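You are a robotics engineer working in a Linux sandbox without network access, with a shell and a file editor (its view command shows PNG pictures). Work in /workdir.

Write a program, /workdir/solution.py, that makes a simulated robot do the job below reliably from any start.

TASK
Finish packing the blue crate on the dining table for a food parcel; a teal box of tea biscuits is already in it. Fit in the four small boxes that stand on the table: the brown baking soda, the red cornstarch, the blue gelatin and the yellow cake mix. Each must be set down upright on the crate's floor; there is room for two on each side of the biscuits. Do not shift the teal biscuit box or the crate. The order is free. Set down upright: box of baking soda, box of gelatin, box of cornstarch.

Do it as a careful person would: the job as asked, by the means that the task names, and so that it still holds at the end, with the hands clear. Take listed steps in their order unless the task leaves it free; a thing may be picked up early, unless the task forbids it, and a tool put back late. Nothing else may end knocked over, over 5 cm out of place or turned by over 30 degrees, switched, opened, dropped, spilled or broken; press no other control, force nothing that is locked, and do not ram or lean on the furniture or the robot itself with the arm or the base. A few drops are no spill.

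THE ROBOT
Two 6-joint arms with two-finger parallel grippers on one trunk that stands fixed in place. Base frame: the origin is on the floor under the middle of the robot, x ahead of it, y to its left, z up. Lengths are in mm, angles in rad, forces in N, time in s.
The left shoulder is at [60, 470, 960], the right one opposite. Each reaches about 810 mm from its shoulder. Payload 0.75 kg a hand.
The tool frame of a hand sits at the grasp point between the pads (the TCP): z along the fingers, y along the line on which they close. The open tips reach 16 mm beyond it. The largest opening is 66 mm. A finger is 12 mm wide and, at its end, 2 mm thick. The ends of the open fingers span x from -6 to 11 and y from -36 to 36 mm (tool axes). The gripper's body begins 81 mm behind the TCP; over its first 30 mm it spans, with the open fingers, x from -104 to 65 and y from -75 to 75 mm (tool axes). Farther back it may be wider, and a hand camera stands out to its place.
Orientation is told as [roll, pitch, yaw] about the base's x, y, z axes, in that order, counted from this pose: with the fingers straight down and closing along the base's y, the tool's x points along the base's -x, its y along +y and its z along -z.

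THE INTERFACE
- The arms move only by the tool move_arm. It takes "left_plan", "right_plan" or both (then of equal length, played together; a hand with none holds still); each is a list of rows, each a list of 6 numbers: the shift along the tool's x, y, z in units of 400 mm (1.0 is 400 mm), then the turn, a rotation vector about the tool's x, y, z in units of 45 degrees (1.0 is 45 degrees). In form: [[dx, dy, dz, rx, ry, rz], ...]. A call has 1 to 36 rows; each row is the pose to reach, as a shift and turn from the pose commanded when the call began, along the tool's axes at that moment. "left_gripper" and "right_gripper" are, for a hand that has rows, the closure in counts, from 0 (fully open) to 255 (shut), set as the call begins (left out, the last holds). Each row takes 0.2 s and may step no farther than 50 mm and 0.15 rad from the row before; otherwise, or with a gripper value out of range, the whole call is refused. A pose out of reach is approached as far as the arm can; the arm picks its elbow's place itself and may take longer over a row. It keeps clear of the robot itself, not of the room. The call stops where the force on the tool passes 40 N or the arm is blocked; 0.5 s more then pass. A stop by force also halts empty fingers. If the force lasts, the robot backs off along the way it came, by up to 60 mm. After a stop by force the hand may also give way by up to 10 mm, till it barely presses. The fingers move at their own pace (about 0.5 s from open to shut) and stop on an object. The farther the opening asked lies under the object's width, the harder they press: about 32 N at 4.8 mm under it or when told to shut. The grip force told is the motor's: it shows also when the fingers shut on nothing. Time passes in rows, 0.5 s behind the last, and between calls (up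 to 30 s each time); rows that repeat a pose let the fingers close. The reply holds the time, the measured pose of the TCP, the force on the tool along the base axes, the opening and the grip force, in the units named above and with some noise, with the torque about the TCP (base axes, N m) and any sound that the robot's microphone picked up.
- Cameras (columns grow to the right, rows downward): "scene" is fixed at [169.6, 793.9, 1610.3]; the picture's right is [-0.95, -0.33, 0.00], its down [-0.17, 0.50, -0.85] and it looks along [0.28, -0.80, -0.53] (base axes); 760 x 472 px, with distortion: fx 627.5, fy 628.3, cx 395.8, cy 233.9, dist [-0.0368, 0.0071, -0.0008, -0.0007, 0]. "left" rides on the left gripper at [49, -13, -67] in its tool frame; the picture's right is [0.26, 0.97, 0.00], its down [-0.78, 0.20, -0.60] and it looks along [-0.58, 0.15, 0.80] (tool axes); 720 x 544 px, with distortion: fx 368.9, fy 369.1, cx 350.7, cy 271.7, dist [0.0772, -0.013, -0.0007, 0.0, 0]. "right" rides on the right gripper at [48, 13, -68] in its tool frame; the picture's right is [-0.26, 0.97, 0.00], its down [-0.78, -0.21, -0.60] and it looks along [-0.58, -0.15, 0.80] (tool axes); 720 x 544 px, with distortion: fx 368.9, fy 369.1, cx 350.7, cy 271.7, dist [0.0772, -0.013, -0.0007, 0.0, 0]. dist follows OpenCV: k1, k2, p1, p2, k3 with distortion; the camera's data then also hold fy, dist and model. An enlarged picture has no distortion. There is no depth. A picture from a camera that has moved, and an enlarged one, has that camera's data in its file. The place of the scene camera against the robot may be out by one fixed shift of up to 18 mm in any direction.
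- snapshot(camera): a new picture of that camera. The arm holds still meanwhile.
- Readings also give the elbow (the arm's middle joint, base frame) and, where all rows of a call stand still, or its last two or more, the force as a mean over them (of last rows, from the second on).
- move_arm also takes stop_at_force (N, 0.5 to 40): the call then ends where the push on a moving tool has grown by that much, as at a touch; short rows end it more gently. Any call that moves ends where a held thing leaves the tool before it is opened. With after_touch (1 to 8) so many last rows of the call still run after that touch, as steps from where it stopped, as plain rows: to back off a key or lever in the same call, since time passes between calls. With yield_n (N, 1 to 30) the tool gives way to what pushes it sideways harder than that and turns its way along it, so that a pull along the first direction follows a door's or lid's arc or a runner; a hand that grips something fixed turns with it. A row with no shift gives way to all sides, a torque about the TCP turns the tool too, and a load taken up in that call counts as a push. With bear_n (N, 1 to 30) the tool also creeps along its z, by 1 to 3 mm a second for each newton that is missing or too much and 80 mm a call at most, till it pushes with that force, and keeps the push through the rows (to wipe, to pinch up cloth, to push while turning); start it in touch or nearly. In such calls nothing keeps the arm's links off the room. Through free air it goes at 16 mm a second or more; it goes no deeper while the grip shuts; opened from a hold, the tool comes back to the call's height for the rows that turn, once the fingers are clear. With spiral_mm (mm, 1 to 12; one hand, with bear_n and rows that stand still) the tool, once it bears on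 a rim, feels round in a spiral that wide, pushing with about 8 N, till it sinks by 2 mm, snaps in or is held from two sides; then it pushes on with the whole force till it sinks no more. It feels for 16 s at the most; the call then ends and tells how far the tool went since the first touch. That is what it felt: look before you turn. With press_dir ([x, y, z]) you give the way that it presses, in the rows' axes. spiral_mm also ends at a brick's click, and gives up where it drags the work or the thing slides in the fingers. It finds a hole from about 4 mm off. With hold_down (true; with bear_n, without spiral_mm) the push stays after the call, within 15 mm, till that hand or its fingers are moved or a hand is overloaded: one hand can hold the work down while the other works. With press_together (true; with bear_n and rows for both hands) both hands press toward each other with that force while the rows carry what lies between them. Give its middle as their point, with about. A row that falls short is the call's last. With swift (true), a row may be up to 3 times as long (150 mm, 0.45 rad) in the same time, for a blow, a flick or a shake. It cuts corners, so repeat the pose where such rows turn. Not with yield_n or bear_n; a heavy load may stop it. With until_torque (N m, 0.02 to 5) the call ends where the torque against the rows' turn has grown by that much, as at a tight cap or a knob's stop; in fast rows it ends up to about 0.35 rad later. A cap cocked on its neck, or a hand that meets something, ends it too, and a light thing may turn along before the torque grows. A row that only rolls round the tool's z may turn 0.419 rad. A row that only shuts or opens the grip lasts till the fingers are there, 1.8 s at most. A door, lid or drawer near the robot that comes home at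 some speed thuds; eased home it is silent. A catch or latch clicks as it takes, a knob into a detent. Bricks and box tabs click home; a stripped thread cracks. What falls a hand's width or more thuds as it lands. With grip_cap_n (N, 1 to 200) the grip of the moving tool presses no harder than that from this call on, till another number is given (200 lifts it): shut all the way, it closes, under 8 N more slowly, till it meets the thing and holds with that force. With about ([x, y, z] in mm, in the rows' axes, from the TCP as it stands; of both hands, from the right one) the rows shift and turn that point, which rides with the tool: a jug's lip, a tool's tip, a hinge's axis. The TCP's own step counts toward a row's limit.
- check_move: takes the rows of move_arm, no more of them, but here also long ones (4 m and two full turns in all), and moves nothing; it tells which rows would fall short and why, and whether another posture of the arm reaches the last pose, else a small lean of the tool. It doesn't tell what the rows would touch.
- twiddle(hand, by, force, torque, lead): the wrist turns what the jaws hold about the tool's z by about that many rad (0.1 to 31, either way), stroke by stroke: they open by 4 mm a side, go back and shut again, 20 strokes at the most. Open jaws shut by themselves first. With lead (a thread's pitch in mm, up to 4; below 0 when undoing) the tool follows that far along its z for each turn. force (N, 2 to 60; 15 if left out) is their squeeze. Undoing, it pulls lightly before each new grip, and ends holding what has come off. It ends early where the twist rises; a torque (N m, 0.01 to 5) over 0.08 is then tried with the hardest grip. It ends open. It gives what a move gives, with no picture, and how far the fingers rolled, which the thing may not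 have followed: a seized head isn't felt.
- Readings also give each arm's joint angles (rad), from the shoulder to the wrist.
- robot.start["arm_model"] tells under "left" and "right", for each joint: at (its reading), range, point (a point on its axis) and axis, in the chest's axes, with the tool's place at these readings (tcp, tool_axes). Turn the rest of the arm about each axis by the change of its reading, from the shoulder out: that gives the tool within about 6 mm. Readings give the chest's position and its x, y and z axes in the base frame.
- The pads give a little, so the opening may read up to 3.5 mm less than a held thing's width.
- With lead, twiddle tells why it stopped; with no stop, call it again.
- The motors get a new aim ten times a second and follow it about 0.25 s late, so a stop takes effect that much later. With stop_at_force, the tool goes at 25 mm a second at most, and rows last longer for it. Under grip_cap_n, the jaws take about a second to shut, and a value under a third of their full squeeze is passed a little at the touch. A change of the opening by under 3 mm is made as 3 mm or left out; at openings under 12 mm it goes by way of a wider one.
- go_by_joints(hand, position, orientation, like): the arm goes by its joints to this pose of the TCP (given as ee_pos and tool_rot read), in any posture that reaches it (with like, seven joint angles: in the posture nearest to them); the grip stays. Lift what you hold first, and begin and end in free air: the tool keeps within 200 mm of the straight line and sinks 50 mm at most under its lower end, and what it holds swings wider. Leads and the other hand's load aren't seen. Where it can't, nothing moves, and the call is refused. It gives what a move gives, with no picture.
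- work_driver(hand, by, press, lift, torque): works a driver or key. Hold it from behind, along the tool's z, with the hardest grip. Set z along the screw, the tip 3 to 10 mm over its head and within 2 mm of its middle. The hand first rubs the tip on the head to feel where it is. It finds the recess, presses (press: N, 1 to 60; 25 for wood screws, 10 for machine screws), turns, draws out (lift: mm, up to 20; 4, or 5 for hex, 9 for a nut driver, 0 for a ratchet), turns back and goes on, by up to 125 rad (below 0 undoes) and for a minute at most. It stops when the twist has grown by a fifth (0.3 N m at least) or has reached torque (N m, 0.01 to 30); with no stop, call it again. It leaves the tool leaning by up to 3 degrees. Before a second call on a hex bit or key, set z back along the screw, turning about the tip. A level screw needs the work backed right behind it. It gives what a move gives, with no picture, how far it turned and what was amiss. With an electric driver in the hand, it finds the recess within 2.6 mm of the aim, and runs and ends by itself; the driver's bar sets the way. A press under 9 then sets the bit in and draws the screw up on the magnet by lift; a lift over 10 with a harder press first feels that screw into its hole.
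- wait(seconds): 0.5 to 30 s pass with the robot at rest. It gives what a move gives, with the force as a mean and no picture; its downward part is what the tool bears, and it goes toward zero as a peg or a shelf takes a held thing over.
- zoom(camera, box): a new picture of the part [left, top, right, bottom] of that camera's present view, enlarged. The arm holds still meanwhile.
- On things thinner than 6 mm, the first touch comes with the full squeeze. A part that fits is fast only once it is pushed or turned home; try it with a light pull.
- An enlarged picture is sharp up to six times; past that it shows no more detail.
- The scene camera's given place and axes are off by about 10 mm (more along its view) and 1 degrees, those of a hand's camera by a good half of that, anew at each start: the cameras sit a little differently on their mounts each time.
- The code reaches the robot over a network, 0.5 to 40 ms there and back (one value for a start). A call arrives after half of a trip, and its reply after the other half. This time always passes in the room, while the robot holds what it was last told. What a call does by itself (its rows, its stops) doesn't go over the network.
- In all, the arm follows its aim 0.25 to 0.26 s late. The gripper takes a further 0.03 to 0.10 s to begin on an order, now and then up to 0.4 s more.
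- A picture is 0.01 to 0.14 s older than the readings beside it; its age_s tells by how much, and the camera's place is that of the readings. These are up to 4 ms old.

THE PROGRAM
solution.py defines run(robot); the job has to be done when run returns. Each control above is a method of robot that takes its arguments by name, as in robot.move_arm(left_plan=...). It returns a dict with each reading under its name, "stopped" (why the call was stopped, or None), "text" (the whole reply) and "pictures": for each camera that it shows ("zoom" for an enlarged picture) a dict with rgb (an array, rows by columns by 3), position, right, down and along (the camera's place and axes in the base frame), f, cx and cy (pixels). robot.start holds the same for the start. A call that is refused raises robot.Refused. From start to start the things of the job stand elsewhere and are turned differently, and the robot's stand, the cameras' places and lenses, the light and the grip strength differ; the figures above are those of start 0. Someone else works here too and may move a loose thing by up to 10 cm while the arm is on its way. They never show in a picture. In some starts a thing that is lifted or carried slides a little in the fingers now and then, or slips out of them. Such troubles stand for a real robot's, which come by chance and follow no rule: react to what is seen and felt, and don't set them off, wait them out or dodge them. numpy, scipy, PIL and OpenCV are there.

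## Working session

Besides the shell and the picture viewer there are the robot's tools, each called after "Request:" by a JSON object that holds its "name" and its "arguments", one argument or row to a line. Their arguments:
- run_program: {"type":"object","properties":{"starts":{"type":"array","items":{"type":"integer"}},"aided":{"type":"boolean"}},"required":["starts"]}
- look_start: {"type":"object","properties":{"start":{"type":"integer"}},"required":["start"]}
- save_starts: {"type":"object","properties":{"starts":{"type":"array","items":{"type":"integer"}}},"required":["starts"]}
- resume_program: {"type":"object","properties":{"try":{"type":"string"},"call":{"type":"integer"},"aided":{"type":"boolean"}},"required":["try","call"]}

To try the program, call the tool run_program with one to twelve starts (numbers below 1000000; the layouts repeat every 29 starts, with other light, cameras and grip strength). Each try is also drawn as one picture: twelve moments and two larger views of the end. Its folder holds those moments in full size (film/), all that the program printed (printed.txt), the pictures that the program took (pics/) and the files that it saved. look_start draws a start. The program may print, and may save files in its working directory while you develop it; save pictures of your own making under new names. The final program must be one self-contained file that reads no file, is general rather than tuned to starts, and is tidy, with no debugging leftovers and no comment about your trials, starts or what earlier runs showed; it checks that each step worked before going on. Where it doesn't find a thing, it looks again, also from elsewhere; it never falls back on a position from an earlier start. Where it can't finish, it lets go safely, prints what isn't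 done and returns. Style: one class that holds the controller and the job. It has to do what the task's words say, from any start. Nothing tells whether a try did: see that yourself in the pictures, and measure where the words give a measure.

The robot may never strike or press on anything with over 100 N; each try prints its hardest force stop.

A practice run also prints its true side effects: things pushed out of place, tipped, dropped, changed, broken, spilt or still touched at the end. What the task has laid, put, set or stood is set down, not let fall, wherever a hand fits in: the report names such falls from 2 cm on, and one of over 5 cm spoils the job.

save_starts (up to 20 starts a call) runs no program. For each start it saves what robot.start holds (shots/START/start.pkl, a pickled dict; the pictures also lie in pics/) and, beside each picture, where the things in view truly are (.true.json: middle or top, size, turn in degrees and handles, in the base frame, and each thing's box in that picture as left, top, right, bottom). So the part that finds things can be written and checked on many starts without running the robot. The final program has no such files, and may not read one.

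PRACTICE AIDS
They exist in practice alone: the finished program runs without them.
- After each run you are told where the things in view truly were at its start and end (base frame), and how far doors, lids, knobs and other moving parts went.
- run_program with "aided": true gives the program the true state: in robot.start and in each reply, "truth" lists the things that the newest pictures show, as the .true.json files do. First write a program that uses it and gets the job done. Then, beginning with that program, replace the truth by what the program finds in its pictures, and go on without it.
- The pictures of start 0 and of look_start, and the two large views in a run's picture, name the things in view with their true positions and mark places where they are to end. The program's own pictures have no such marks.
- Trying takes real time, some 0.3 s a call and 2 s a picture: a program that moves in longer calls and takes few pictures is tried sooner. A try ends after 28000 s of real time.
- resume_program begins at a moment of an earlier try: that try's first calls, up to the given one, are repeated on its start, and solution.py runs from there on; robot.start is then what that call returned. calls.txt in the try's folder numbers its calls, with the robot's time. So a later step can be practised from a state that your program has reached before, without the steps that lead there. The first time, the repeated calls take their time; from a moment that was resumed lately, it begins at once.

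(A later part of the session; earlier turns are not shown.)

```bash
cd /workdir; wc -l src/*.py dev/*.py solution.py; cat src/a_head.py src/b_vision.py
```

```text
   119 src/a_head.py
   326 src/b_vision.py
   121 src/c_arm.py
   182 src/d_plan.py
   241 src/e_filter.py
   329 src/f_job.py
     4 dev/build.py
    60 dev/cal1.py
    49 dev/cal2.py
    56 dev/exp_joint.py
    24 dev/exp_stop.py
    16 dev/fing.py
    64 dev/fing2.py
    21 dev/fitbb.py
    33 dev/head.py
    29 dev/kin.py
    39 dev/lib.py
    79 dev/logger.py
    12 dev/mont.py
    42 dev/rect.py
    36 dev/stats.py
    13 dev/t1.py
     8 dev/t2.py
    14 dev/t3.py
    13 dev/t4.py
     9 dev/t5.py
    13 dev/t_det.py
    30 dev/t_plan.py
    25 dev/util.py
    11 dev/vis.py
  1398 solution.py
  3416 total
"""Pack four small boxes upright into the blue crate, two on each side of the biscuits.

The arm's readings and the cameras' given places are too rough for the few millimetres of room in the crate.  So the
edges of the crate, the boxes and the fingers are fitted in every picture, and one Kalman filter keeps the places of
the things together with the errors of the arms and cameras.  All moves are planned and corrected in that estimate.

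Lengths are in mm, angles in rad, poses are 4 x 4 matrices in the base frame.
"""
import functools
import itertools
from types import SimpleNamespace as Record

import cv2
import numpy as np
from scipy.spatial import ConvexHull
from scipy.spatial.transform import Rotation

DEG = np.pi / 180
EX, EY, EZ = np.eye(3)
HANDS = ("left", "right")
OTHER = dict(zip(HANDS, HANDS[::-1]))
CAMERAS = ("scene", *HANDS)

# The things: half sizes, and the colours of their print.
BOX = np.array([42.5, 22.5, 70.0])
CRATE = np.array([130.0, 100.0, 50.0])
BISCUITS = np.array([22.5, 75.0, 35.0])
WALL = 4.0
TABLE_HEIGHT = 755.0
BOXES = {"baking soda": "brown", "cornstarch": "red", "gelatin": "navy", "cake mix": "yellow"}

# Hue and its tolerance in degrees, then the ranges of saturation and value.
COLOURS = {
    "brown": (26, 6, 0.22, 1.0, 0.15, 0.92),
    "red": (8, 8, 0.30, 1.0, 0.20, 1.0),
    "yellow": (37, 6, 0.38, 1.0, 0.40, 1.0),
    "navy": (204, 14, 0.10, 0.75, 0.05, 0.72),
    "pale": (42, 22, 0.0, 0.50, 0.42, 1.0),
    "teal": (181, 9, 0.35, 1.0, 0.25, 1.0),
    "blue": (207, 8, 0.42, 1.0, 0.15, 1.0),
    "dark": (0, 180, 0.0, 1.0, 0.0, 0.40),
    "any": (0, 180, 0.0, 1.0, 0.0, 1.0),
}
COLOUR_NAMES = list(COLOURS)
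COLOUR_TABLE = np.array(list(COLOURS.values()), np.float32)
PALE, ANY = COLOUR_NAMES.index("pale"), COLOUR_NAMES.index("any")


# ---------------------------------------------------------------------------------------------------------------------
# Poses


def turn(axis, angle):
    """Rotation matrices about the x, y or z axis (0, 1, 2), for one angle or an array of them."""
    angle = np.asarray(angle, float)
    i, j = (axis + 1) % 3, (axis + 2) % 3
    out = np.zeros(angle.shape + (3, 3))
    out[..., axis, axis] = 1
    out[..., i, i] = out[..., j, j] = np.cos(angle)
    out[..., j, i] = np.sin(angle)
    out[..., i, j] = -np.sin(angle)
    return out


def pose(rotation=np.eye(3), position=(0, 0, 0)):
    rotation, position = np.asarray(rotation, float), np.asarray(position, float)
    out = np.zeros(np.broadcast_shapes(rotation.shape[:-2], position.shape[:-1]) + (4, 4))
    out[..., :3, :3], out[..., :3, 3], out[..., 3, 3] = rotation, position, 1
    return out


def inverse(p):
    back = np.swapaxes(p[..., :3, :3], -1, -2)
    return pose(back, -(back @ p[..., :3, 3:])[..., 0])


def shifted(p, shift):
    return pose(p[..., :3, :3], p[..., :3, 3] + shift)


def step_pose(step):
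    """The pose of a shift and a rotation vector."""
    return pose(Rotation.from_rotvec(step[..., 3:]).as_matrix(), step[..., :3])


def pose_step(p):
    return np.concatenate([p[..., :3, 3], Rotation.from_matrix(p[..., :3, :3]).as_rotvec()], -1)


def carry(p, points):
    """Points (n x 3) of a frame, in the frame that its pose or poses are given in."""
    return points @ np.swapaxes(p[..., :3, :3], -1, -2) + p[..., None, :3, 3]


def blend(start, end, shares):
    """Poses on the straight way from one pose to another."""
    step = np.asarray(shares)[:, None] * pose_step(inverse(start) @ end)
    return start @ step_pose(step)


def unit(v):
    return v / (np.linalg.norm(v, axis=-1, keepdims=True) + 1e-9)


def wrap(angle, period=2 * np.pi):
    return (angle + period / 2) % period - period / 2


def yaw_of(p):
    return np.arctan2(p[..., 1, 0], p[..., 0, 0])


def tilt_of(p):
    return np.arccos(np.clip(p[..., 2, 2], -1, 1))


def corners(half):
    return np.array(list(itertools.product((-1, 1), repeat=3))) * half


# ---------------------------------------------------------------------------------------------------------------------
# Edge models and their fit to pictures


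def edge_samples(start, end, side_a, side_b, radius=0.0, spacing=6.0):
    """Points along an edge.  A side is (normal of its face, direction from the edge into it, colour, extent)."""
    start, end = np.array(start, float), np.array(end, float)
    count = max(2, round(np.linalg.norm(end - start) / spacing))
    sides = [np.r_[n, d, COLOUR_NAMES.index(colour), extent] for n, d, colour, extent in (side_a, side_b)]
    return [np.r_[start + (end - start) * (k + 0.5) / count, unit(end - start), radius, sides[0], sides[1]]
            for k in range(count)]


def edge_model(samples):
    rows = np.array(samples)
    sides = rows[:, 7:].reshape(-1, 2, 8)
    return Record(point=rows[:, :3], along=rows[:, 3:6], radius=rows[:, 6], normal=sides[..., :3],
                  inward=sides[..., 3:6], colour=sides[..., 6].astype(int), extent=sides[..., 7])


def box_model(colour):
    """A small box: coloured top and bands, an oval and a pale panel on the faces, a pale panel on the narrow sides."""
    x, y, z = BOX
    band, foot, side_band = z - 35.0, z - 95.2, z - 28.0
    out = []
    for s in (-1, 1):
        face, side = s * EY, s * EX
        out += edge_samples((-x, s * y, z), (x, s * y, z), (EZ, -face, colour, 45), (face, -EZ, colour, 20))
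        out += edge_samples((s * x, -y, z), (s * x, y, z), (EZ, -side, colour, 85), (side, -EZ, colour, 28))
        out += edge_samples((-x, s * y, -z), (x, s * y, -z), (-EZ, -face, colour, 45), (face, EZ, colour, 40))
        out += edge_samples((s * x, -y, -z), (s * x, y, -z), (-EZ, -side, colour, 85), (side, EZ, "pale", 15))
        for level, up in ((band, EZ), (foot, -EZ)):
            out += edge_samples((-x, s * y, level), (x, s * y, level), (face, up, colour, 12), (face, -up, "pale", 15))
        out += edge_samples((s * x, -y, side_band), (s * x, y, side_band),
                            (side, EZ, colour, 28), (side, -EZ, "pale", 15), spacing=4.5)
        for t in (-1, 1):
            for high, low, on_face, on_side in ((z, side_band, colour, colour), (band, foot, "pale", "pale"),
                                                (foot, -z, colour, "pale")):
                out += edge_samples((t * x, s * y, high), (t * x, s * y, low),
                                    (face, -t * EX, on_face, 85), (t * EX, -face, on_side, 45))
        for a in np.arange(16) * np.pi / 8:
            outward = unit(np.array([np.cos(a) / 25.5, 0, np.sin(a) / 11.9]))
            point = np.array([25.5 * np.cos(a), s * y, z - 16.8 + 11.9 * np.sin(a)])
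            along = np.cross(EY, outward) * 0.01
            out += edge_samples(point - along, point + along, (face, outward, colour, 7), (face, -outward, "pale", 9))[:1]
    return edge_model(out)


def crate_model():
    """The rounded rim, the rounded upright corners and the foot of the walls."""
    x, y, z = CRATE
    r, bend = WALL / 2, 10.0
    out = []
    for s in (-1, 1):
        for normal, across, along, length in ((s * EX, x, EY, y), (s * EY, y, EX, x)):
            run = along * (length - bend)
            rim, foot = normal * (across - r) + EZ * (z - r), normal * across - EZ * z
            out += edge_samples(rim - run, rim + run, (normal, -EZ, "blue", 100), (-normal, -EZ, "blue", 100), r, 8)
            out += edge_samples(foot - run, foot + run, (normal, EZ, "blue", 100), (-EZ, -normal, "blue", 100), 0, 10)
        for t in (-1, 1):
            axis = np.array([s * (x - bend), t * (y - bend), 0])
            out += edge_samples(axis - EZ * (z - 5), axis + EZ * (z - 5),
                                (s * EX, -t * EY, "blue", 200), (t * EY, -s * EX, "blue", 200), bend, 8)
    return edge_model(out)


def biscuit_model():
    """The top and the upper part of the upright edges; the pale labels begin just under the top."""
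    x, y, z = BISCUITS
    out = []
    for s in (-1, 1):
        out += edge_samples((s * x, -y, z), (s * x, y, z), (EZ, -s * EX, "teal", 45), (s * EX, -EZ, "any", 4))
        out += edge_samples((-x, s * y, z), (x, s * y, z), (EZ, -s * EY, "teal", 150), (s * EY, -EZ, "any", 70))
        for t in (-1, 1):
            out += edge_samples((s * x, t * y, z), (s * x, t * y, 0),
                                (s * EX, -t * EY, "teal", 9), (t * EY, -s * EX, "any", 45))
    return edge_model(out)


FINGER_OUTLINE = np.array([(8.0, 0.2, 16.3), (7.9, 3.1, 16), (21.6, 30.3, -50), (-20, 30, -75), (-32, 8.5, -70),
                           (-1.7, 0.1, 16.3)])


def finger_model(width):
    """The outline of both fingers in the tool's frame."""
    out, slant = [], np.array([0.6, 0.0, -0.8])
    for s in (-1, 1):
        for start, end, normal, inward, spacing in (((8.1, 3.6, 14.8), (16.2, 19.6, -24), EX, -EX, 2.5),
                                                    ((7.0, 0.2, 16.3), (-0.7, 0.1, 16.3), slant, s * EY, 1.5),
                                                    ((-2.1, 0.2, 15.1), (-16, 4, -24), slant, s * EY, 2.5)):
            start, end = (np.array([start, end]) + EY * width / 2) * (1, s, 1)
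            out += edge_samples(start, end, (normal, inward, "dark", 20), (-normal, inward, "dark", 20), 0, spacing)
    return edge_model(out)


def hsv_of(rgb):
    flat = np.ascontiguousarray(rgb, np.float32).reshape(-1, 1, 3) / 255
    return cv2.cvtColor(flat, cv2.COLOR_RGB2HSV).reshape(rgb.shape)


def colour_match(hsv, colour):
    """From 0 to 1: how well each pixel agrees with a colour (its index, or an array of them)."""
    hue, tolerance, s_low, s_high, v_low, v_high = np.moveaxis(COLOUR_TABLE[colour], -1, 0)
    h, s, v = np.moveaxis(hsv, -1, 0)
    off_hue = np.maximum(np.abs(wrap(h - hue, 360)) - tolerance, 0) / (2 + 0.12 / (s * v + 0.01) ** 2)
    off_s = np.maximum(np.maximum(s_low - s, s - s_high), 0) / 0.08
    off_v = np.maximum(np.maximum(v_low - v, v - v_high), 0) / 0.10
    return 1 / (1 + off_hue ** 2 + off_s ** 2 + off_v ** 2)


def contrast(a, b):
    """The step between two colours, relative to their brightness; a change of tint counts more than one of light."""
    d = a - b
    light, red, blue = d.mean(-1), d[..., 0] - d[..., 1], (d[..., 0] + d[..., 1]) / 2 - d[..., 2]
    return np.sqrt(light ** 2 + 1.5 * red ** 2 + blue ** 2) / (60 + (a + b).mean(-1) / 2)


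def make_view(picture):
    """A picture without its distortion, with the camera's given pose."""
    f, cx, cy = (float(picture[key]) for key in ("f", "cx", "cy"))
    image = np.ascontiguousarray(picture["rgb"], np.float32)
    height, width = image.shape[:2]
    usable = np.zeros((height, width), np.uint8)
    usable[3:-3, 3:-3] = 1
    if picture.get("dist") is not None:
        given = np.array([[f, 0, cx], [0, picture.get("fy", f), cy], [0, 0, 1]])
        plain = np.array([[f, 0, cx], [0, f, cy], [0, 0, 1]])
        maps = cv2.initUndistortRectifyMap(given, np.array(picture["dist"], float), None, plain, (width, height),
                                           cv2.CV_32FC1)
        image, usable = cv2.remap(image, *maps, cv2.INTER_LINEAR), cv2.remap(usable, *maps, cv2.INTER_NEAREST)
    axes = Rotation.from_matrix(np.array([picture["right"], picture["down"], picture["along"]], float).T).as_matrix()
    return Record(image=image, usable=usable, f=f, centre=np.array([cx, cy]), given=pose(axes, picture["position"]),
                  maps=None)


def project(view, points):
    return points[..., :2] * (view.f / np.maximum(points[..., 2:], 1.0)) + view.centre


def pixel_at(image, pixels):
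    """Nearest pixels; those outside the picture take its border."""
    column = np.clip(pixels[..., 0] + 0.5, 0, image.shape[1] - 1).astype(np.intp)
    row = np.clip(pixels[..., 1] + 0.5, 0, image.shape[0] - 1).astype(np.intp)
    return image[row, column]


def behind_blocks(eye, points, blocks):
    """Which points are hidden from the eye by any of the blocks, each a (pose, half size)."""
    hidden = np.zeros(points.shape[:-1], bool)
    for place, half in blocks:
        start = (eye - place[:3, 3]) @ place[:3, :3]
        ray = (points - eye) @ place[:3, :3] + 1e-9
        one, two = (-half - start) / ray, (half - start) / ray
        enter, leave = np.minimum(one, two).max(-1), np.maximum(one, two).min(-1)
        hidden |= (enter < leave) & (leave > 0) & (enter < 1)
    return hidden


def behind_balls(eye, points, balls):
    """Which points are hidden from the eye by any of the balls, each a row of centre and radius."""
    ray, centre = unit(points - eye), balls[:, :3] - eye
    along = ray @ centre.T
    near = (centre ** 2).sum(-1) - along ** 2 < balls[:, 3] ** 2
    return (near & (along > 0) & (along < np.linalg.norm(points - eye, axis=-1)[:, None])).any(-1)


def visible_edges(view, model, relative, hidden):
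    """The model's samples as the camera should see them with the body at this pose in the camera's frame."""
    rotation, eye = relative[:3, :3], inverse(relative)[:3, 3]
    ray = unit(model.point - eye)
    facing = -(model.normal * ray[:, None]).sum(-1) > 0
    first = np.where(facing[:, 0], 0, 1)
    index = np.arange(len(first))
    across = unit(np.cross(ray, model.along))
    across *= -np.sign((across * model.inward[index, first]).sum(-1, keepdims=True))
    point = model.point + across * model.radius[:, None]
    seen = carry(relative, point)
    scale = view.f / np.maximum(seen[:, 2], 1.0)
    pixel = project(view, seen)
    along = project(view, seen + model.along @ rotation.T) - pixel
    normal = unit(along[:, ::-1] * (1, -1))
    normal *= np.sign((normal * (project(view, seen + across @ rotation.T) - pixel)).sum(-1, keepdims=True))
    width = np.abs((model.inward * across[:, None]).sum(-1)) * model.extent * scale[:, None]
    both = facing.all(-1)
    keep = facing.any(-1) & (seen[:, 2] > 15) & ~(both & (model.radius > 0)) & ~(both & (width.min(-1) < 3.0))
    keep &= (pixel_at(view.usable, pixel) > 0) & (np.linalg.norm(along, axis=-1) > 0.25 * scale)
    keep[keep] = ~hidden(point[keep], eye)
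    inner = np.where(width[index, first] > 4.0, model.colour[index, first], ANY)
    outer = np.where(both & (width[:, 1] > 4.0), model.colour[:, 1], ANY)
    pull = np.c_[normal, -(normal * (pixel - view.centre)).sum(-1) / view.f] * scale[:, None] @ rotation
    jacobian = np.c_[pull, np.cross(point, pull)]
    return Record(pixel=pixel[keep], normal=normal[keep], inner=inner[keep], outer=outer[keep], outline=~both[keep],
                  jacobian=jacobian[keep], scale=scale[keep])


def edge_candidates(view, edges, reach, count=6):
    """For each sample, the offsets along its normal of the likeliest steps in the picture, and their weights."""
    offsets = np.arange(-reach - 4, reach + 5)
    along = edges.normal[:, ::-1] * (1, -1)
    line = edges.pixel[:, None] + offsets[:, None] * edges.normal[:, None]
    profile = sum(cv2.remap(view.image, (line + k * along[:, None]).astype(np.float32), None, cv2.INTER_LINEAR,
                            borderMode=cv2.BORDER_REPLICATE) for k in (-2, -1, 0, 1, 2)) / 5
    step = contrast(profile[:, 2:], profile[:, :-2])
    before, middle, after = step[:, 2:-4], step[:, 3:-3], step[:, 4:-2]
    inside, outside = (profile[:, 1:-7] + profile[:, 2:-6]) / 2, (profile[:, 6:-2] + profile[:, 7:-1]) / 2
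    inner, outer = edges.inner[:, None], edges.outer[:, None]
    hsv_outside = hsv_of(outside)
    weight = middle ** 2 / (middle ** 2 + 0.08 ** 2)
    weight *= colour_match(hsv_of(inside), inner) * colour_match(hsv_outside, outer)
    weight *= 1 - 0.5 * colour_match(hsv_outside, inner) * (edges.outline[:, None] & (inner != ANY))
    paler = ((outer == PALE) * 1 - (inner == PALE)) * ((inner != ANY) & (outer != ANY))
    weight *= np.where(paler * (outside.min(-1) - inside.min(-1)) < 0, 0.1, 1.0)
    weight *= (middle >= before) & (middle > after) & (middle > 0.035) & (pixel_at(view.usable, line[:, 4:-4]) > 0)
    place = offsets[4:-4] + 0.5 * (before - after) / np.minimum(before + after - 2 * middle, -1e-6)
    best = np.argsort(-weight, axis=1)[:, :count]
    place, weight = np.take_along_axis(place, best, 1), np.take_along_axis(weight, best, 1)
    return np.where(weight > 0, place, 0.0), weight


def align_edges(edges, place, weight, offset, spread, starts, blur):
    """The step of the body's pose that best lays its edges on the candidates, by annealing from several starts.

    The pose is offset from its prediction already, and spread is the covariance of that prediction.
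    """
    jacobian, information = edges.jacobian, np.linalg.inv(spread)
    sharp = np.hypot(0.9, 0.35 * edges.scale)
    share = 1 / (3.0 * sharp ** 2)
    steps = starts.copy()
    for level in np.r_[np.geomspace(blur, 1.0, 8 if blur > 2 else 2), 1.0, 1.0]:
        width = sharp * level
        miss = place - (steps @ jacobian.T)[..., None]
        fit = weight * np.exp(-0.5 * (miss / width[:, None]) ** 2)
        total = fit.sum(-1)
        trust = total / (total + 0.08)
        pull = (fit * miss).sum(-1) / (total + 1e-9)
        gain = trust * share / level
        normal = (jacobian.T * gain[:, None]) @ jacobian
        slope = (gain * pull) @ jacobian
        cost = (((steps + offset) @ information) * (steps + offset)).sum(-1) / 2 - np.log1p(total / 0.08).sum(-1) / 3
        moved = np.linalg.solve(normal + information, (slope - (steps + offset) @ information)[..., None])[..., 0]
        steps += moved
    k = np.argmin(cost)
    return Record(step=steps[k], normal=normal[k], slope=slope[k] - normal[k] @ moved[k], support=trust[k].mean(),
                  evidence=-cost[k], count=len(place))


def fit_body(view, model, predicted, spread, hidden, rng):
    """Fit a body in one picture.  Gives its pose in the camera's frame and the fit's normal equations, or None."""
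    relative, result = predicted, None
    for stage in range(4):
        edges = visible_edges(view, model, relative, hidden)
        if len(edges.pixel) < 10:
            return None
        doubt = np.percentile(np.sqrt(((edges.jacobian @ spread) * edges.jacobian).sum(-1)), 80)
        margin = 3 + np.median(edges.scale)
        if stage == 0:
            latitude = doubt / np.median(edges.scale)
            reach, blur = min(3.5 * doubt + margin, 110), np.clip(0.4 * doubt, 1.5, 9)
            starts = rng.multivariate_normal(np.zeros(6), spread * 1.7, int(np.clip(5 * doubt, 6, 60)))
            starts[0] = 0
        else:
            reach, blur = margin + (min(doubt, 12) if stage == 1 else 0), 3.0 if stage == 1 and doubt > 3 else 1.3
            starts = np.zeros((1, 6))
        place, weight = edge_candidates(view, edges, int(reach) + 1)
        result = align_edges(edges, place, weight, pose_step(inverse(predicted) @ relative), spread, starts, blur)
        relative = relative @ step_pose(result.step)
        if stage and np.abs(edges.jacobian @ result.step).max() < 0.5:
            break
    result.relative, result.latitude = relative, latitude
    return result


def blank_out(mask, view, points):
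    """Clear the part of a mask that these points in the camera's frame cover."""
    if points[:, 2].min() > 5:
        outline = cv2.convexHull(np.round(project(view, points)).astype(np.int32))
        cv2.fillConvexPoly(mask, outline, 0)
        cv2.polylines(mask, [outline], True, 0, 5)


def pair_scores(view, camera, unexplained, models, attitude, spots, depth):
    """How well pairs of pixels across a body's edges agree with it, for each of its colourings and at each spot."""
    if view.maps is None:
        view.smooth = cv2.GaussianBlur(view.image, (0, 0), 1.0)
        hsv = hsv_of(view.smooth)
        view.maps = np.stack([colour_match(hsv, k) * view.usable for k in range(len(COLOURS))], -1)
    model, some = models[0], slice(3, None, 7)
    point, normal, inward = (part[some] @ attitude.T for part in (model.point, model.normal, model.inward))
    colour = np.array([each.colour[some] for each in models])
    printed = (normal[:, 0] * normal[:, 1]).sum(-1) > 0.9
    across = unit(inward[:, 0] + inward[:, 1] * ~printed[:, None]) * np.minimum(depth, model.extent[some].min(-1))[:, None]
    facing = np.einsum("nk,pik->npi", camera[:3, 3] - spots, normal) > (normal * point[:, None]).sum(-1)
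    spot, pair = np.nonzero(np.where(printed, facing[..., 0], facing[..., 0] != facing[..., 1]))
    middle = carry(inverse(camera), spots)[spot]
    flat = []
    for probe in (point + across, point - across):
        pixel = project(view, middle + (probe @ camera[:3, :3])[pair])
        height, width = view.usable.shape
        flat.append(np.clip(pixel[:, 1], 0, height - 1).astype(int) * width + np.clip(pixel[:, 0], 0, width - 1).astype(int))
    step = contrast(*(view.smooth.reshape(-1, 3)[index] for index in flat)) ** 2
    step = step / (step + 0.15 ** 2) * (middle[:, 2] > 60) * unexplained.ravel()[flat[0]]
    inside, outside = (index * len(COLOURS) for index in flat)
    maps, side, printed = view.maps.ravel(), 1 - facing[spot, pair, 0], printed[pair]
    scores = []
    for colours in colour:
        inner = colours[pair, side]
        beyond = np.where(printed, maps[outside + colours[pair, 1]], (1 - 0.6 * maps[outside + inner]) * maps[outside + ANY])
        scores.append(np.bincount(spot, step * maps[inside + inner] * beyond, len(spots)))
    return np.array(scores)


def best_poses(scores, attitudes, spots, count, apart):
    """The poses at the highest peaks of scores over attitudes and spots."""
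    height, found = scores.max(0), []
    while len(found) < count and height.max() > 0:
        k = np.argmax(height)
        found.append(pose(attitudes[np.argmax(scores[:, k])], spots[k]))
        height[np.linalg.norm(spots - spots[k], axis=-1) < apart] = 0
    return found


def grid(middle, reach, spacing):
    """Points around a middle, at its height."""
    x, y = np.meshgrid(*(np.arange(-r, r + 1.0, spacing) for r in reach))
    return middle + np.c_[x.ravel(), y.ravel(), np.zeros(x.size)]
```

```bash
cd /workdir; cat src/c_arm.py src/d_plan.py
```

```text
# ---------------------------------------------------------------------------------------------------------------------
# The arms

SHOULDER = {"left": np.array([60.0, 470.0, 960.0]), "right": np.array([60.0, -470.0, 960.0])}
JOINT_SIGN = {"left": np.array([-1, 1, 1, -1, 1, -1]), "right": np.ones(6)}
JOINT_LOW = np.array([-3.054, -1.815, 0.035, -3.054, -1.833, -3.054])
JOINT_HIGH = np.array([3.054, 1.222, 3.107, 3.054, 2.199, 3.054])
UPPER_ARM, FOREARM, HAND = np.array([60.0, 0.0, 300.0]), 300.0, 199.7
FULL_STRETCH = 602.0
DOWN = np.diag([-1.0, 1.0, -1.0])
OPEN, AJAR = 66.0, 55.0
PADS = np.array([3.0, 0.0, 12.0])

# Balls (centre in the tool's frame, radius) that cover a finger, counted from its pad, and the gripper's body.
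FINGER_BALLS = np.array([(0, 1.5, 13.5, 3), (6, 1.5, 13.5, 3), (-2, 5, 4, 4), (6, 5, 4, 4), (-5, 8, -8, 6),
                         (7, 8, -8, 6), (-9, 12, -24, 8), (9, 12, -24, 8)]
                        + [(x, 17, z, 11) for x in (-17, 0, 17) for z in (-42, -60)], float)
BODY_BALLS = np.array([(x, y, -86, 19) for x in (-12, 12) for y in (-57, -28, 0, 28, 57)]
                      + [(54, y, -82, 13) for y in (-13, 13)] + [(35, 0, -95, 18), (-84, 0, -119, 33), (-50, 0, -115, 28)]
                      + [(0, 0, z, 40) for z in (-128, -164, -200)], float)


def tool_axes(heading, lean):
    """Fingers that close level and lean from straight down toward a heading."""
    return turn(2, heading) @ turn(1, -np.asarray(lean)) @ DOWN


def arm_chain(hand, joints):
    """The elbow, the wrist and the tool's pose at these joint angles."""
    q = np.moveaxis(joints, -1, 0)
    upper = turn(2, q[0]) @ turn(1, q[1])
    lower = upper @ turn(1, q[2])
    elbow = SHOULDER[hand] + upper @ UPPER_ARM
    wrist = elbow + lower[..., 2] * FOREARM
    axes = lower @ turn(2, q[3]) @ turn(1, q[4]) @ turn(2, q[5])
    return elbow, wrist, pose(axes, wrist + axes[..., 2] * HAND)


def tool_at(hand, joints):
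    return arm_chain(hand, joints)[2]


def joints_for(hand, tool):
    """The joint angles for tool poses, for both ways to bend the wrist, and the stretch from shoulder to wrist."""
    wrist = tool[..., :3, 3] - HAND * tool[..., :3, 2] - SHOULDER[hand]
    stretch = np.linalg.norm(wrist, axis=-1)
    upper, crank = np.linalg.norm(UPPER_ARM), np.arctan2(UPPER_ARM[0], UPPER_ARM[2])
    span = np.clip(stretch, 100, FULL_STRETCH + 1)
    at_shoulder = np.arccos((upper ** 2 + span ** 2 - FOREARM ** 2) / (2 * upper * span))
    at_elbow = np.arccos((span ** 2 - upper ** 2 - FOREARM ** 2) / (2 * upper * FOREARM))
    waist = np.arctan2(wrist[..., 1], wrist[..., 0])
    lift, bend = np.arccos(wrist[..., 2] / stretch) - at_shoulder - crank, at_elbow + crank
    rest = np.swapaxes(turn(2, waist) @ turn(1, lift + bend), -1, -2) @ tool[..., :3, :3]
    ways = [np.stack([waist, lift, bend, np.arctan2(s * rest[..., 1, 2], s * rest[..., 0, 2]),
                      s * np.arccos(np.clip(rest[..., 2, 2], -1, 1)),
                      np.arctan2(s * rest[..., 2, 1], -s * rest[..., 2, 0])], -1) for s in (1, -1)]
    return np.stack(ways, -2), stretch


def joints_along(hand, tools, joints):
    """The joint angles that follow a row of tool poses without a jump, beginning near these."""
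    path = []
    for ways in joints_for(hand, tools)[0]:
        steps = wrap(ways - joints)
        joints = joints + steps[np.argmin(np.abs(steps).sum(-1))]
        path.append(joints)


def joint_error(hand, joints, goal):
    """The least change of the joints that takes the tool to a pose nearby."""
    tools = tool_at(hand, joints + np.vstack([np.zeros(6), 1e-4 * np.eye(6)]))
    weight = np.array([1, 1, 1, 200, 200, 200])
    jacobian = (pose_step(inverse(tools[0]) @ tools[1:]) * weight).T / 1e-4
    miss = pose_step(inverse(tools[0]) @ goal) * weight
    return np.linalg.solve(jacobian.T @ jacobian + 20 ** 2 * np.eye(6), jacobian.T @ miss)


def joint_lag(hand, joints, way, loaded):
    """How far the command must lie beyond the joints, against weight and friction, as they move this way (-1 to 1)."""
    tips = tool_at(hand, joints + np.vstack([np.zeros(6), 1e-4 * np.eye(6)]))[:, :3, 3]
    strain = (np.linalg.norm((tips[0] - SHOULDER[hand])[:2]) / 700) ** 2
    weight = np.array([0, -0.4 - 0.8 * strain, 0, 0, -0.1, 0]) + loaded * (tips[1:, 2] - tips[0, 2]) / 1e-4 / 850
    friction = np.array([0.13, 0.55 + 0.6 * strain, 0.42, 0.3, 0.35, 0.3])
    return (weight + way * friction) * DEG


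def in_short_steps(hand, path, shift):
    """A path of joint angles, with as many more between them as the rows' limits ask."""
    steps = pose_step(inverse(tool_at(hand, path[:-1])) @ tool_at(hand, path[1:]))
    sizes = np.max([np.linalg.norm(steps[:, :3], axis=-1) / shift, np.linalg.norm(steps[:, 3:], axis=-1) / 0.1,
                    np.abs(np.diff(path, axis=0)).sum(-1) / 0.25], 0)
    return np.concatenate([path[:1]] + [np.linspace(before, after, int(size) + 2)[1:]
                                        for before, after, size in zip(path, path[1:], sizes)])


def joint_room(joints):
    """How far the joints are from the ends of their range.  The shoulder needs less room than the others."""
    return (np.minimum(joints - JOINT_LOW, JOINT_HIGH - joints) * (1, 5, 1, 1, 1, 1)).min(-1)


def hand_balls(width):
    finger = FINGER_BALLS + (0, width / 2, 0, 0)
    return np.concatenate([finger, finger * (1, -1, 1, 1), BODY_BALLS])


def arm_balls(hand, joints, width):
    """The centres and radii of balls that cover the gripper (first) and the arm."""
    elbow, wrist, tool = arm_chain(hand, joints)
    own, shares = hand_balls(width), np.linspace(0, 1, 7)[:-1, None]
    links = [end[..., None, :] * (1 - shares) + start[..., None, :] * shares
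             for start, end in ((wrist, elbow), (SHOULDER[hand], elbow))]
    return np.concatenate([carry(tool, own[:, :3]), *links], -2), np.r_[own[:, 3], np.full(2 * len(shares), 42.0)]


def block_distance(points, place, half):
    """Signed distances of points from a block."""
    beyond = np.abs((points - place[:3, 3]) @ place[:3, :3]) - half
    return np.linalg.norm(np.maximum(beyond, 0), axis=-1) + np.minimum(beyond.max(-1), 0)


# ---------------------------------------------------------------------------------------------------------------------
# Planning
#
# An arm reaches far only with its fingers leaning outward, and neither arm reaches all boxes and all places in the
# crate.  So a box may be set down on the table once or twice on its way, for the other hand or for another grip.


def grip_pose(lean, depth):
    """The tool in a box's frame, leaning along the box by so many degrees, with the pads this far under its top."""
    axes = tool_axes(0, lean * DEG)
    return pose(axes, EZ * (BOX[2] - depth) - axes @ PADS)


GRIPS = [grip_pose(*grip) for grip in ((0, 32), (15, 32), (30, 32), (45, 30), (55, 28), (64, 25), (72, 21))]
FLIPS = pose(turn(2, [0, np.pi]))
# A box that no square grip reaches is taken askew near its end, and turns as the fingers shut: degrees, mm, cost.
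SKEWS = np.array([(0, 0, 0), (8, 0, 1.5), (-8, 0, 1.5), (15, 15, 5), (-15, 15, 5), (24, 30, 8), (-24, 30, 8)])
PICKS = (FLIPS[:, None] @ pose(turn(2, SKEWS[:, 0] * DEG), -SKEWS[:, 1:2] * EX)).reshape(-1, 4, 4)
PICK_COSTS = np.tile(SKEWS[:, 2], 2)[:, None]
# Places in the crate: side of the biscuits, mm along them, degrees.  A slight turn helps to reach the far side.
SLOTS = np.array([(side, y, yaw) for side, yaws in enumerate(((0,), (0, -5, 5)))
                  for y in (-60, -45, -27, 27, 45, 60) for yaw in yaws], float)
SOLE = np.array(list(itertools.product(np.linspace(-1, 1, 7), np.linspace(-1, 1, 4), [-1]))) * BOX
FREE_HEIGHT = TABLE_HEIGHT + 2 * BOX[2] + 28
TRANSFER_COST, GIVE_UP_COST = 2.0, 1000.0


def ramp(value, free, limit):
    """A cost that grows from nothing at the free value to 1 at the limit, and is endless past it."""
    share = (value - free) / (limit - free)
    return np.where(share > 1, np.inf, np.maximum(share, 0) ** 2)


def lowest(tool, width=OPEN):
    balls = hand_balls(width)
    return (carry(tool, balls[:, :3])[..., 2] - balls[:, 3]).min(-1)


def hover_over(tool):
    """The pose straight above, where the hand is clear of all boxes."""
    return shifted(tool, np.maximum(FREE_HEIGHT - lowest(tool), 0)[..., None] * EZ)


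def posture_cost(hand, tools, rise):
    """How awkward these poses are for the arm, which must also rise straight up from them."""
    ways, stretch = joints_for(hand, tools)
    farthest = np.maximum(stretch, joints_for(hand, shifted(tools, rise * EZ))[1])
    aside = wrap(np.arctan2(-tools[..., 0, 1], tools[..., 1, 1]) - ways[..., 0, 0])
    return (1.5 * ramp(farthest, 575, FULL_STRETCH - 1) + ramp(stretch, 320, 250) + 0.15 * (aside / 1.57) ** 2
            + ramp(joint_room(ways).max(-1), 0.5, 0.12) + 0.2 * ramp(np.abs(ways[..., 0, 4]), 0.3, 0)
            + 0.3 * (1 + tools[..., 2, 2]) ** 2)


def site_costs(places, holds, width, rise, gap=None):
    """Costs by place of a box and by hold: those of the postures, and a function for those that a block adds."""
    tools = places[..., None, :, :] @ np.array([grip for _, grip in holds])
    base = np.stack([posture_cost(hand, tools[..., k, :, :], rise) for k, (hand, _) in enumerate(holds)], -1)
    usable, balls = np.isfinite(base), hand_balls(width)
    centres, soles = carry(tools[usable], balls[:, :3]), carry(places, SOLE + 30 * EZ)

    def hindrance(block):
        cost = np.zeros(base.shape)
        cost[usable] = 1.5 * ramp((block_distance(centres, *block) - balls[:, 3]).min(-1), 16, 2)
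        return cost + ramp(block_distance(soles, *block).min(-1), *gap)[..., None] if gap else cost

    return Record(base=base, hindrance=hindrance)


def ranked_transfers(boxes, blocks, slots, room, stages, held=None):
    """The transfers that may come next, best first, by the cost of packing all boxes that way.

    The boxes are poses by name and the blocks stay where they are.  Room tells how many boxes each side of the
    biscuits still takes.  Held is the name, hand and grip of a box that is lifted already.
    """
    names, holds = list(boxes), list(itertools.product(HANDS, GRIPS))
    plain, holds = len(holds), holds + ([held[1:]] if held else [])
    places = {"pick": np.array(list(boxes.values()))[:, None] @ PICKS, "slot": slots[:, None] @ FLIPS,
              "stage": stages[:, None] @ FLIPS}
    tables = {"pick": site_costs(places["pick"], holds, OPEN, 85),
              "slot": site_costs(places["slot"], holds, AJAR, 120, (12, 3)),
              "stage": site_costs(places["stage"], holds, OPEN, 85, (45, 20))}
    for table in tables.values():
        table.base = table.base + sum(table.hindrance(block) for block in blocks)
    side = SLOTS[:, 0].astype(int)

    @functools.cache
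    def hindrance(kind, other):
        return tables[kind].hindrance((boxes[other] if other in boxes else slots[other], BOX))

    def outlook(name, waiting, filled):
        """The costs of picking this box, and those of all that is to come once it is held, by place and hold."""
        rest = waiting - {name}
        pick, slot, stage = (table.base + sum(hindrance(kind, other) for other in rest | filled)
                             for kind, table in tables.items())
        for k in range(len(slots)):
            fits = np.isfinite(slot[k]).any() and sum(side[other] == side[k] for other in filled) < room[side[k]]
            slot[k] += cheapest(rest, filled | {k}) if fits else np.inf
        direct = holding = slot.min((0, 1))
        either = stage.min(1)
        for _ in range(2):
            standing = TRANSFER_COST + (either + holding)[:, :plain].min(1)
            holding = np.minimum(direct, (either + standing[:, None]).min(0))
        pick = pick[names.index(name)] + PICK_COSTS + TRANSFER_COST
        pick[:, plain:] = np.inf
        return Record(pick=pick, holding=holding, put=np.concatenate([slot, stage + standing[:, None, None]]))

    @functools.cache
    def cheapest(waiting, filled):
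        outlooks = (outlook(name, waiting, filled) for name in waiting)
        return min([GIVE_UP_COST * len(waiting)] + [(each.pick + each.holding).min() for each in outlooks])

    ends, transfers = np.concatenate([places["slot"], places["stage"]]), []
    for name in held[:1] if held else names:
        costs = outlook(name, frozenset(names), frozenset())
        for k in [plain] if held else range(plain):
            hand, grip = holds[k]
            way, put = np.argmin(costs.pick[:, k]), costs.put[..., k].ravel()
            if held:
                put = np.minimum(put, 4 * GIVE_UP_COST + np.r_[np.full(2 * len(slots), np.inf), (
                    tables["stage"].base + sum(hindrance("stage", other) for other in names if other != name))[..., k].ravel()])
            for end in np.argsort(put)[:60 if held else 4]:
                transfers.append(Record(name=name, hand=hand, grip=grip, end=ends[end // 2, end % 2],
                                        start=boxes[name] if held else places["pick"][names.index(name), way],
                                        packs=end // 2 < len(slots), cost=put[end] + (0 if held else costs.pick[way, k])))
    return sorted((each for each in transfers if np.isfinite(each.cost)), key=lambda each: each.cost)


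def clear_of(hand, path, balls):
    """Whether the arm keeps away from the ends of its joints' range and from these balls, or gets no nearer."""
    centres, radii = arm_balls(hand, path, OPEN)
    gaps = np.linalg.norm(centres[:, ::2, None] - balls[::2, :3], axis=-1) - radii[::2, None] - balls[::2, 3]
    gaps, room = gaps.min((1, 2)), joint_room(path)
    return room.min() > min(0.04, room[0] - 0.005) and gaps.min() > min(40, gaps[0] - 2)


def swing_path(hand, start, end, balls):
    """Joint angles that take an empty hand from one posture to another, over everything on the table; or None."""
    shares = np.linspace(0, 1, 4 + int(np.abs((end - start) * (2, 2, 1.5, 1, 1, 1)).max() / 0.12))[:, None]
    level = min(FREE_HEIGHT, *lowest(tool_at(hand, np.array([start, end])))) - 3
    for arch, fold in itertools.product((0, 0.3, 0.6), (0, 0.06, 0.12, 0.2, 0.3, 0.45, 0.6)):
        path = start + (end - start) * shares + np.sin(np.pi * shares) * (0, -fold - arch / 2, arch, 0, 0, 0)
        if lowest(tool_at(hand, path)).min() > level and clear_of(hand, path, balls):
            return path
    return None


def lifts_over(points, radii, blocks, margin):
    """For each row of balls, how far it has to be lifted to pass over the blocks that it would come near."""
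    lifts = np.zeros(len(points))
    for place, half in blocks:
        near = block_distance(points * (1, 1, 0) + place[2, 3] * EZ, place, half) < radii + margin
        top = place[2, 3] + np.abs(place[2, :3]) @ half
        lifts = np.maximum(lifts, (near * (top + radii + max(margin, 16) - points[..., 2])).max(-1))
    return lifts


def carry_path(hand, joints, grip, end, blocks, balls):
    """Joint angles that carry a box upright to above its end pose, no higher than it has to go; or None."""
    first, last = tool_at(hand, joints), end @ grip
    own, shares = hand_balls(2 * BOX[1]), np.linspace(0, 1, 41)
    points, radii = np.vstack([own[:, :3], carry(inverse(grip), SOLE)]), np.r_[own[:, 3], np.zeros(len(SOLE))]
    swivel = wrap(yaw_of(end) - yaw_of(first @ inverse(grip)))
    turned = blend(pose(turn(2, swivel) @ first[:3, :3]), pose(last[:3, :3]), shares)
    axes = turn(2, swivel * (shares - 1)) @ turned[:, :3, :3]
    for margin, pull, pivot in itertools.product((24, 16, 9), (0, 40, 90, -40), (0, -HAND)):
        ends = carry(np.array([first, last]), pivot * EZ[None])[:, 0]
        track = ends[0] + (ends[1] - ends[0]) * shares[:, None]
        track += pull * np.sin(np.pi * shares)[:, None] * unit((SHOULDER[hand] - track) * (1, 1, 0))
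        tools = pose(axes, track - pivot * axes[..., 2])
        moved = carry(tools, points)
        lifts = np.maximum(lifts_over(moved, radii, blocks, margin), TABLE_HEIGHT + 26 - (moved[..., 2] - radii).min(-1))
        heights = tools[:, 2, 3] + np.maximum(lifts, 0)
        heights = np.max([heights, np.r_[heights[1:], 0], np.r_[0, heights[:-1]]], 0)
        tools[:, 2, 3] = np.minimum(np.maximum.accumulate(heights), np.maximum.accumulate(heights[::-1])[::-1])
        tools = np.concatenate([blend(first, tools[0], shares[::8]), tools[1:], blend(tools[-1], last, shares[8::8])])
        if joints_for(hand, tools[6:])[1].max() < FULL_STRETCH:
            path = joints_along(hand, tools, joints)
            if clear_of(hand, path, balls):
                return path[:-5]
    return None
```

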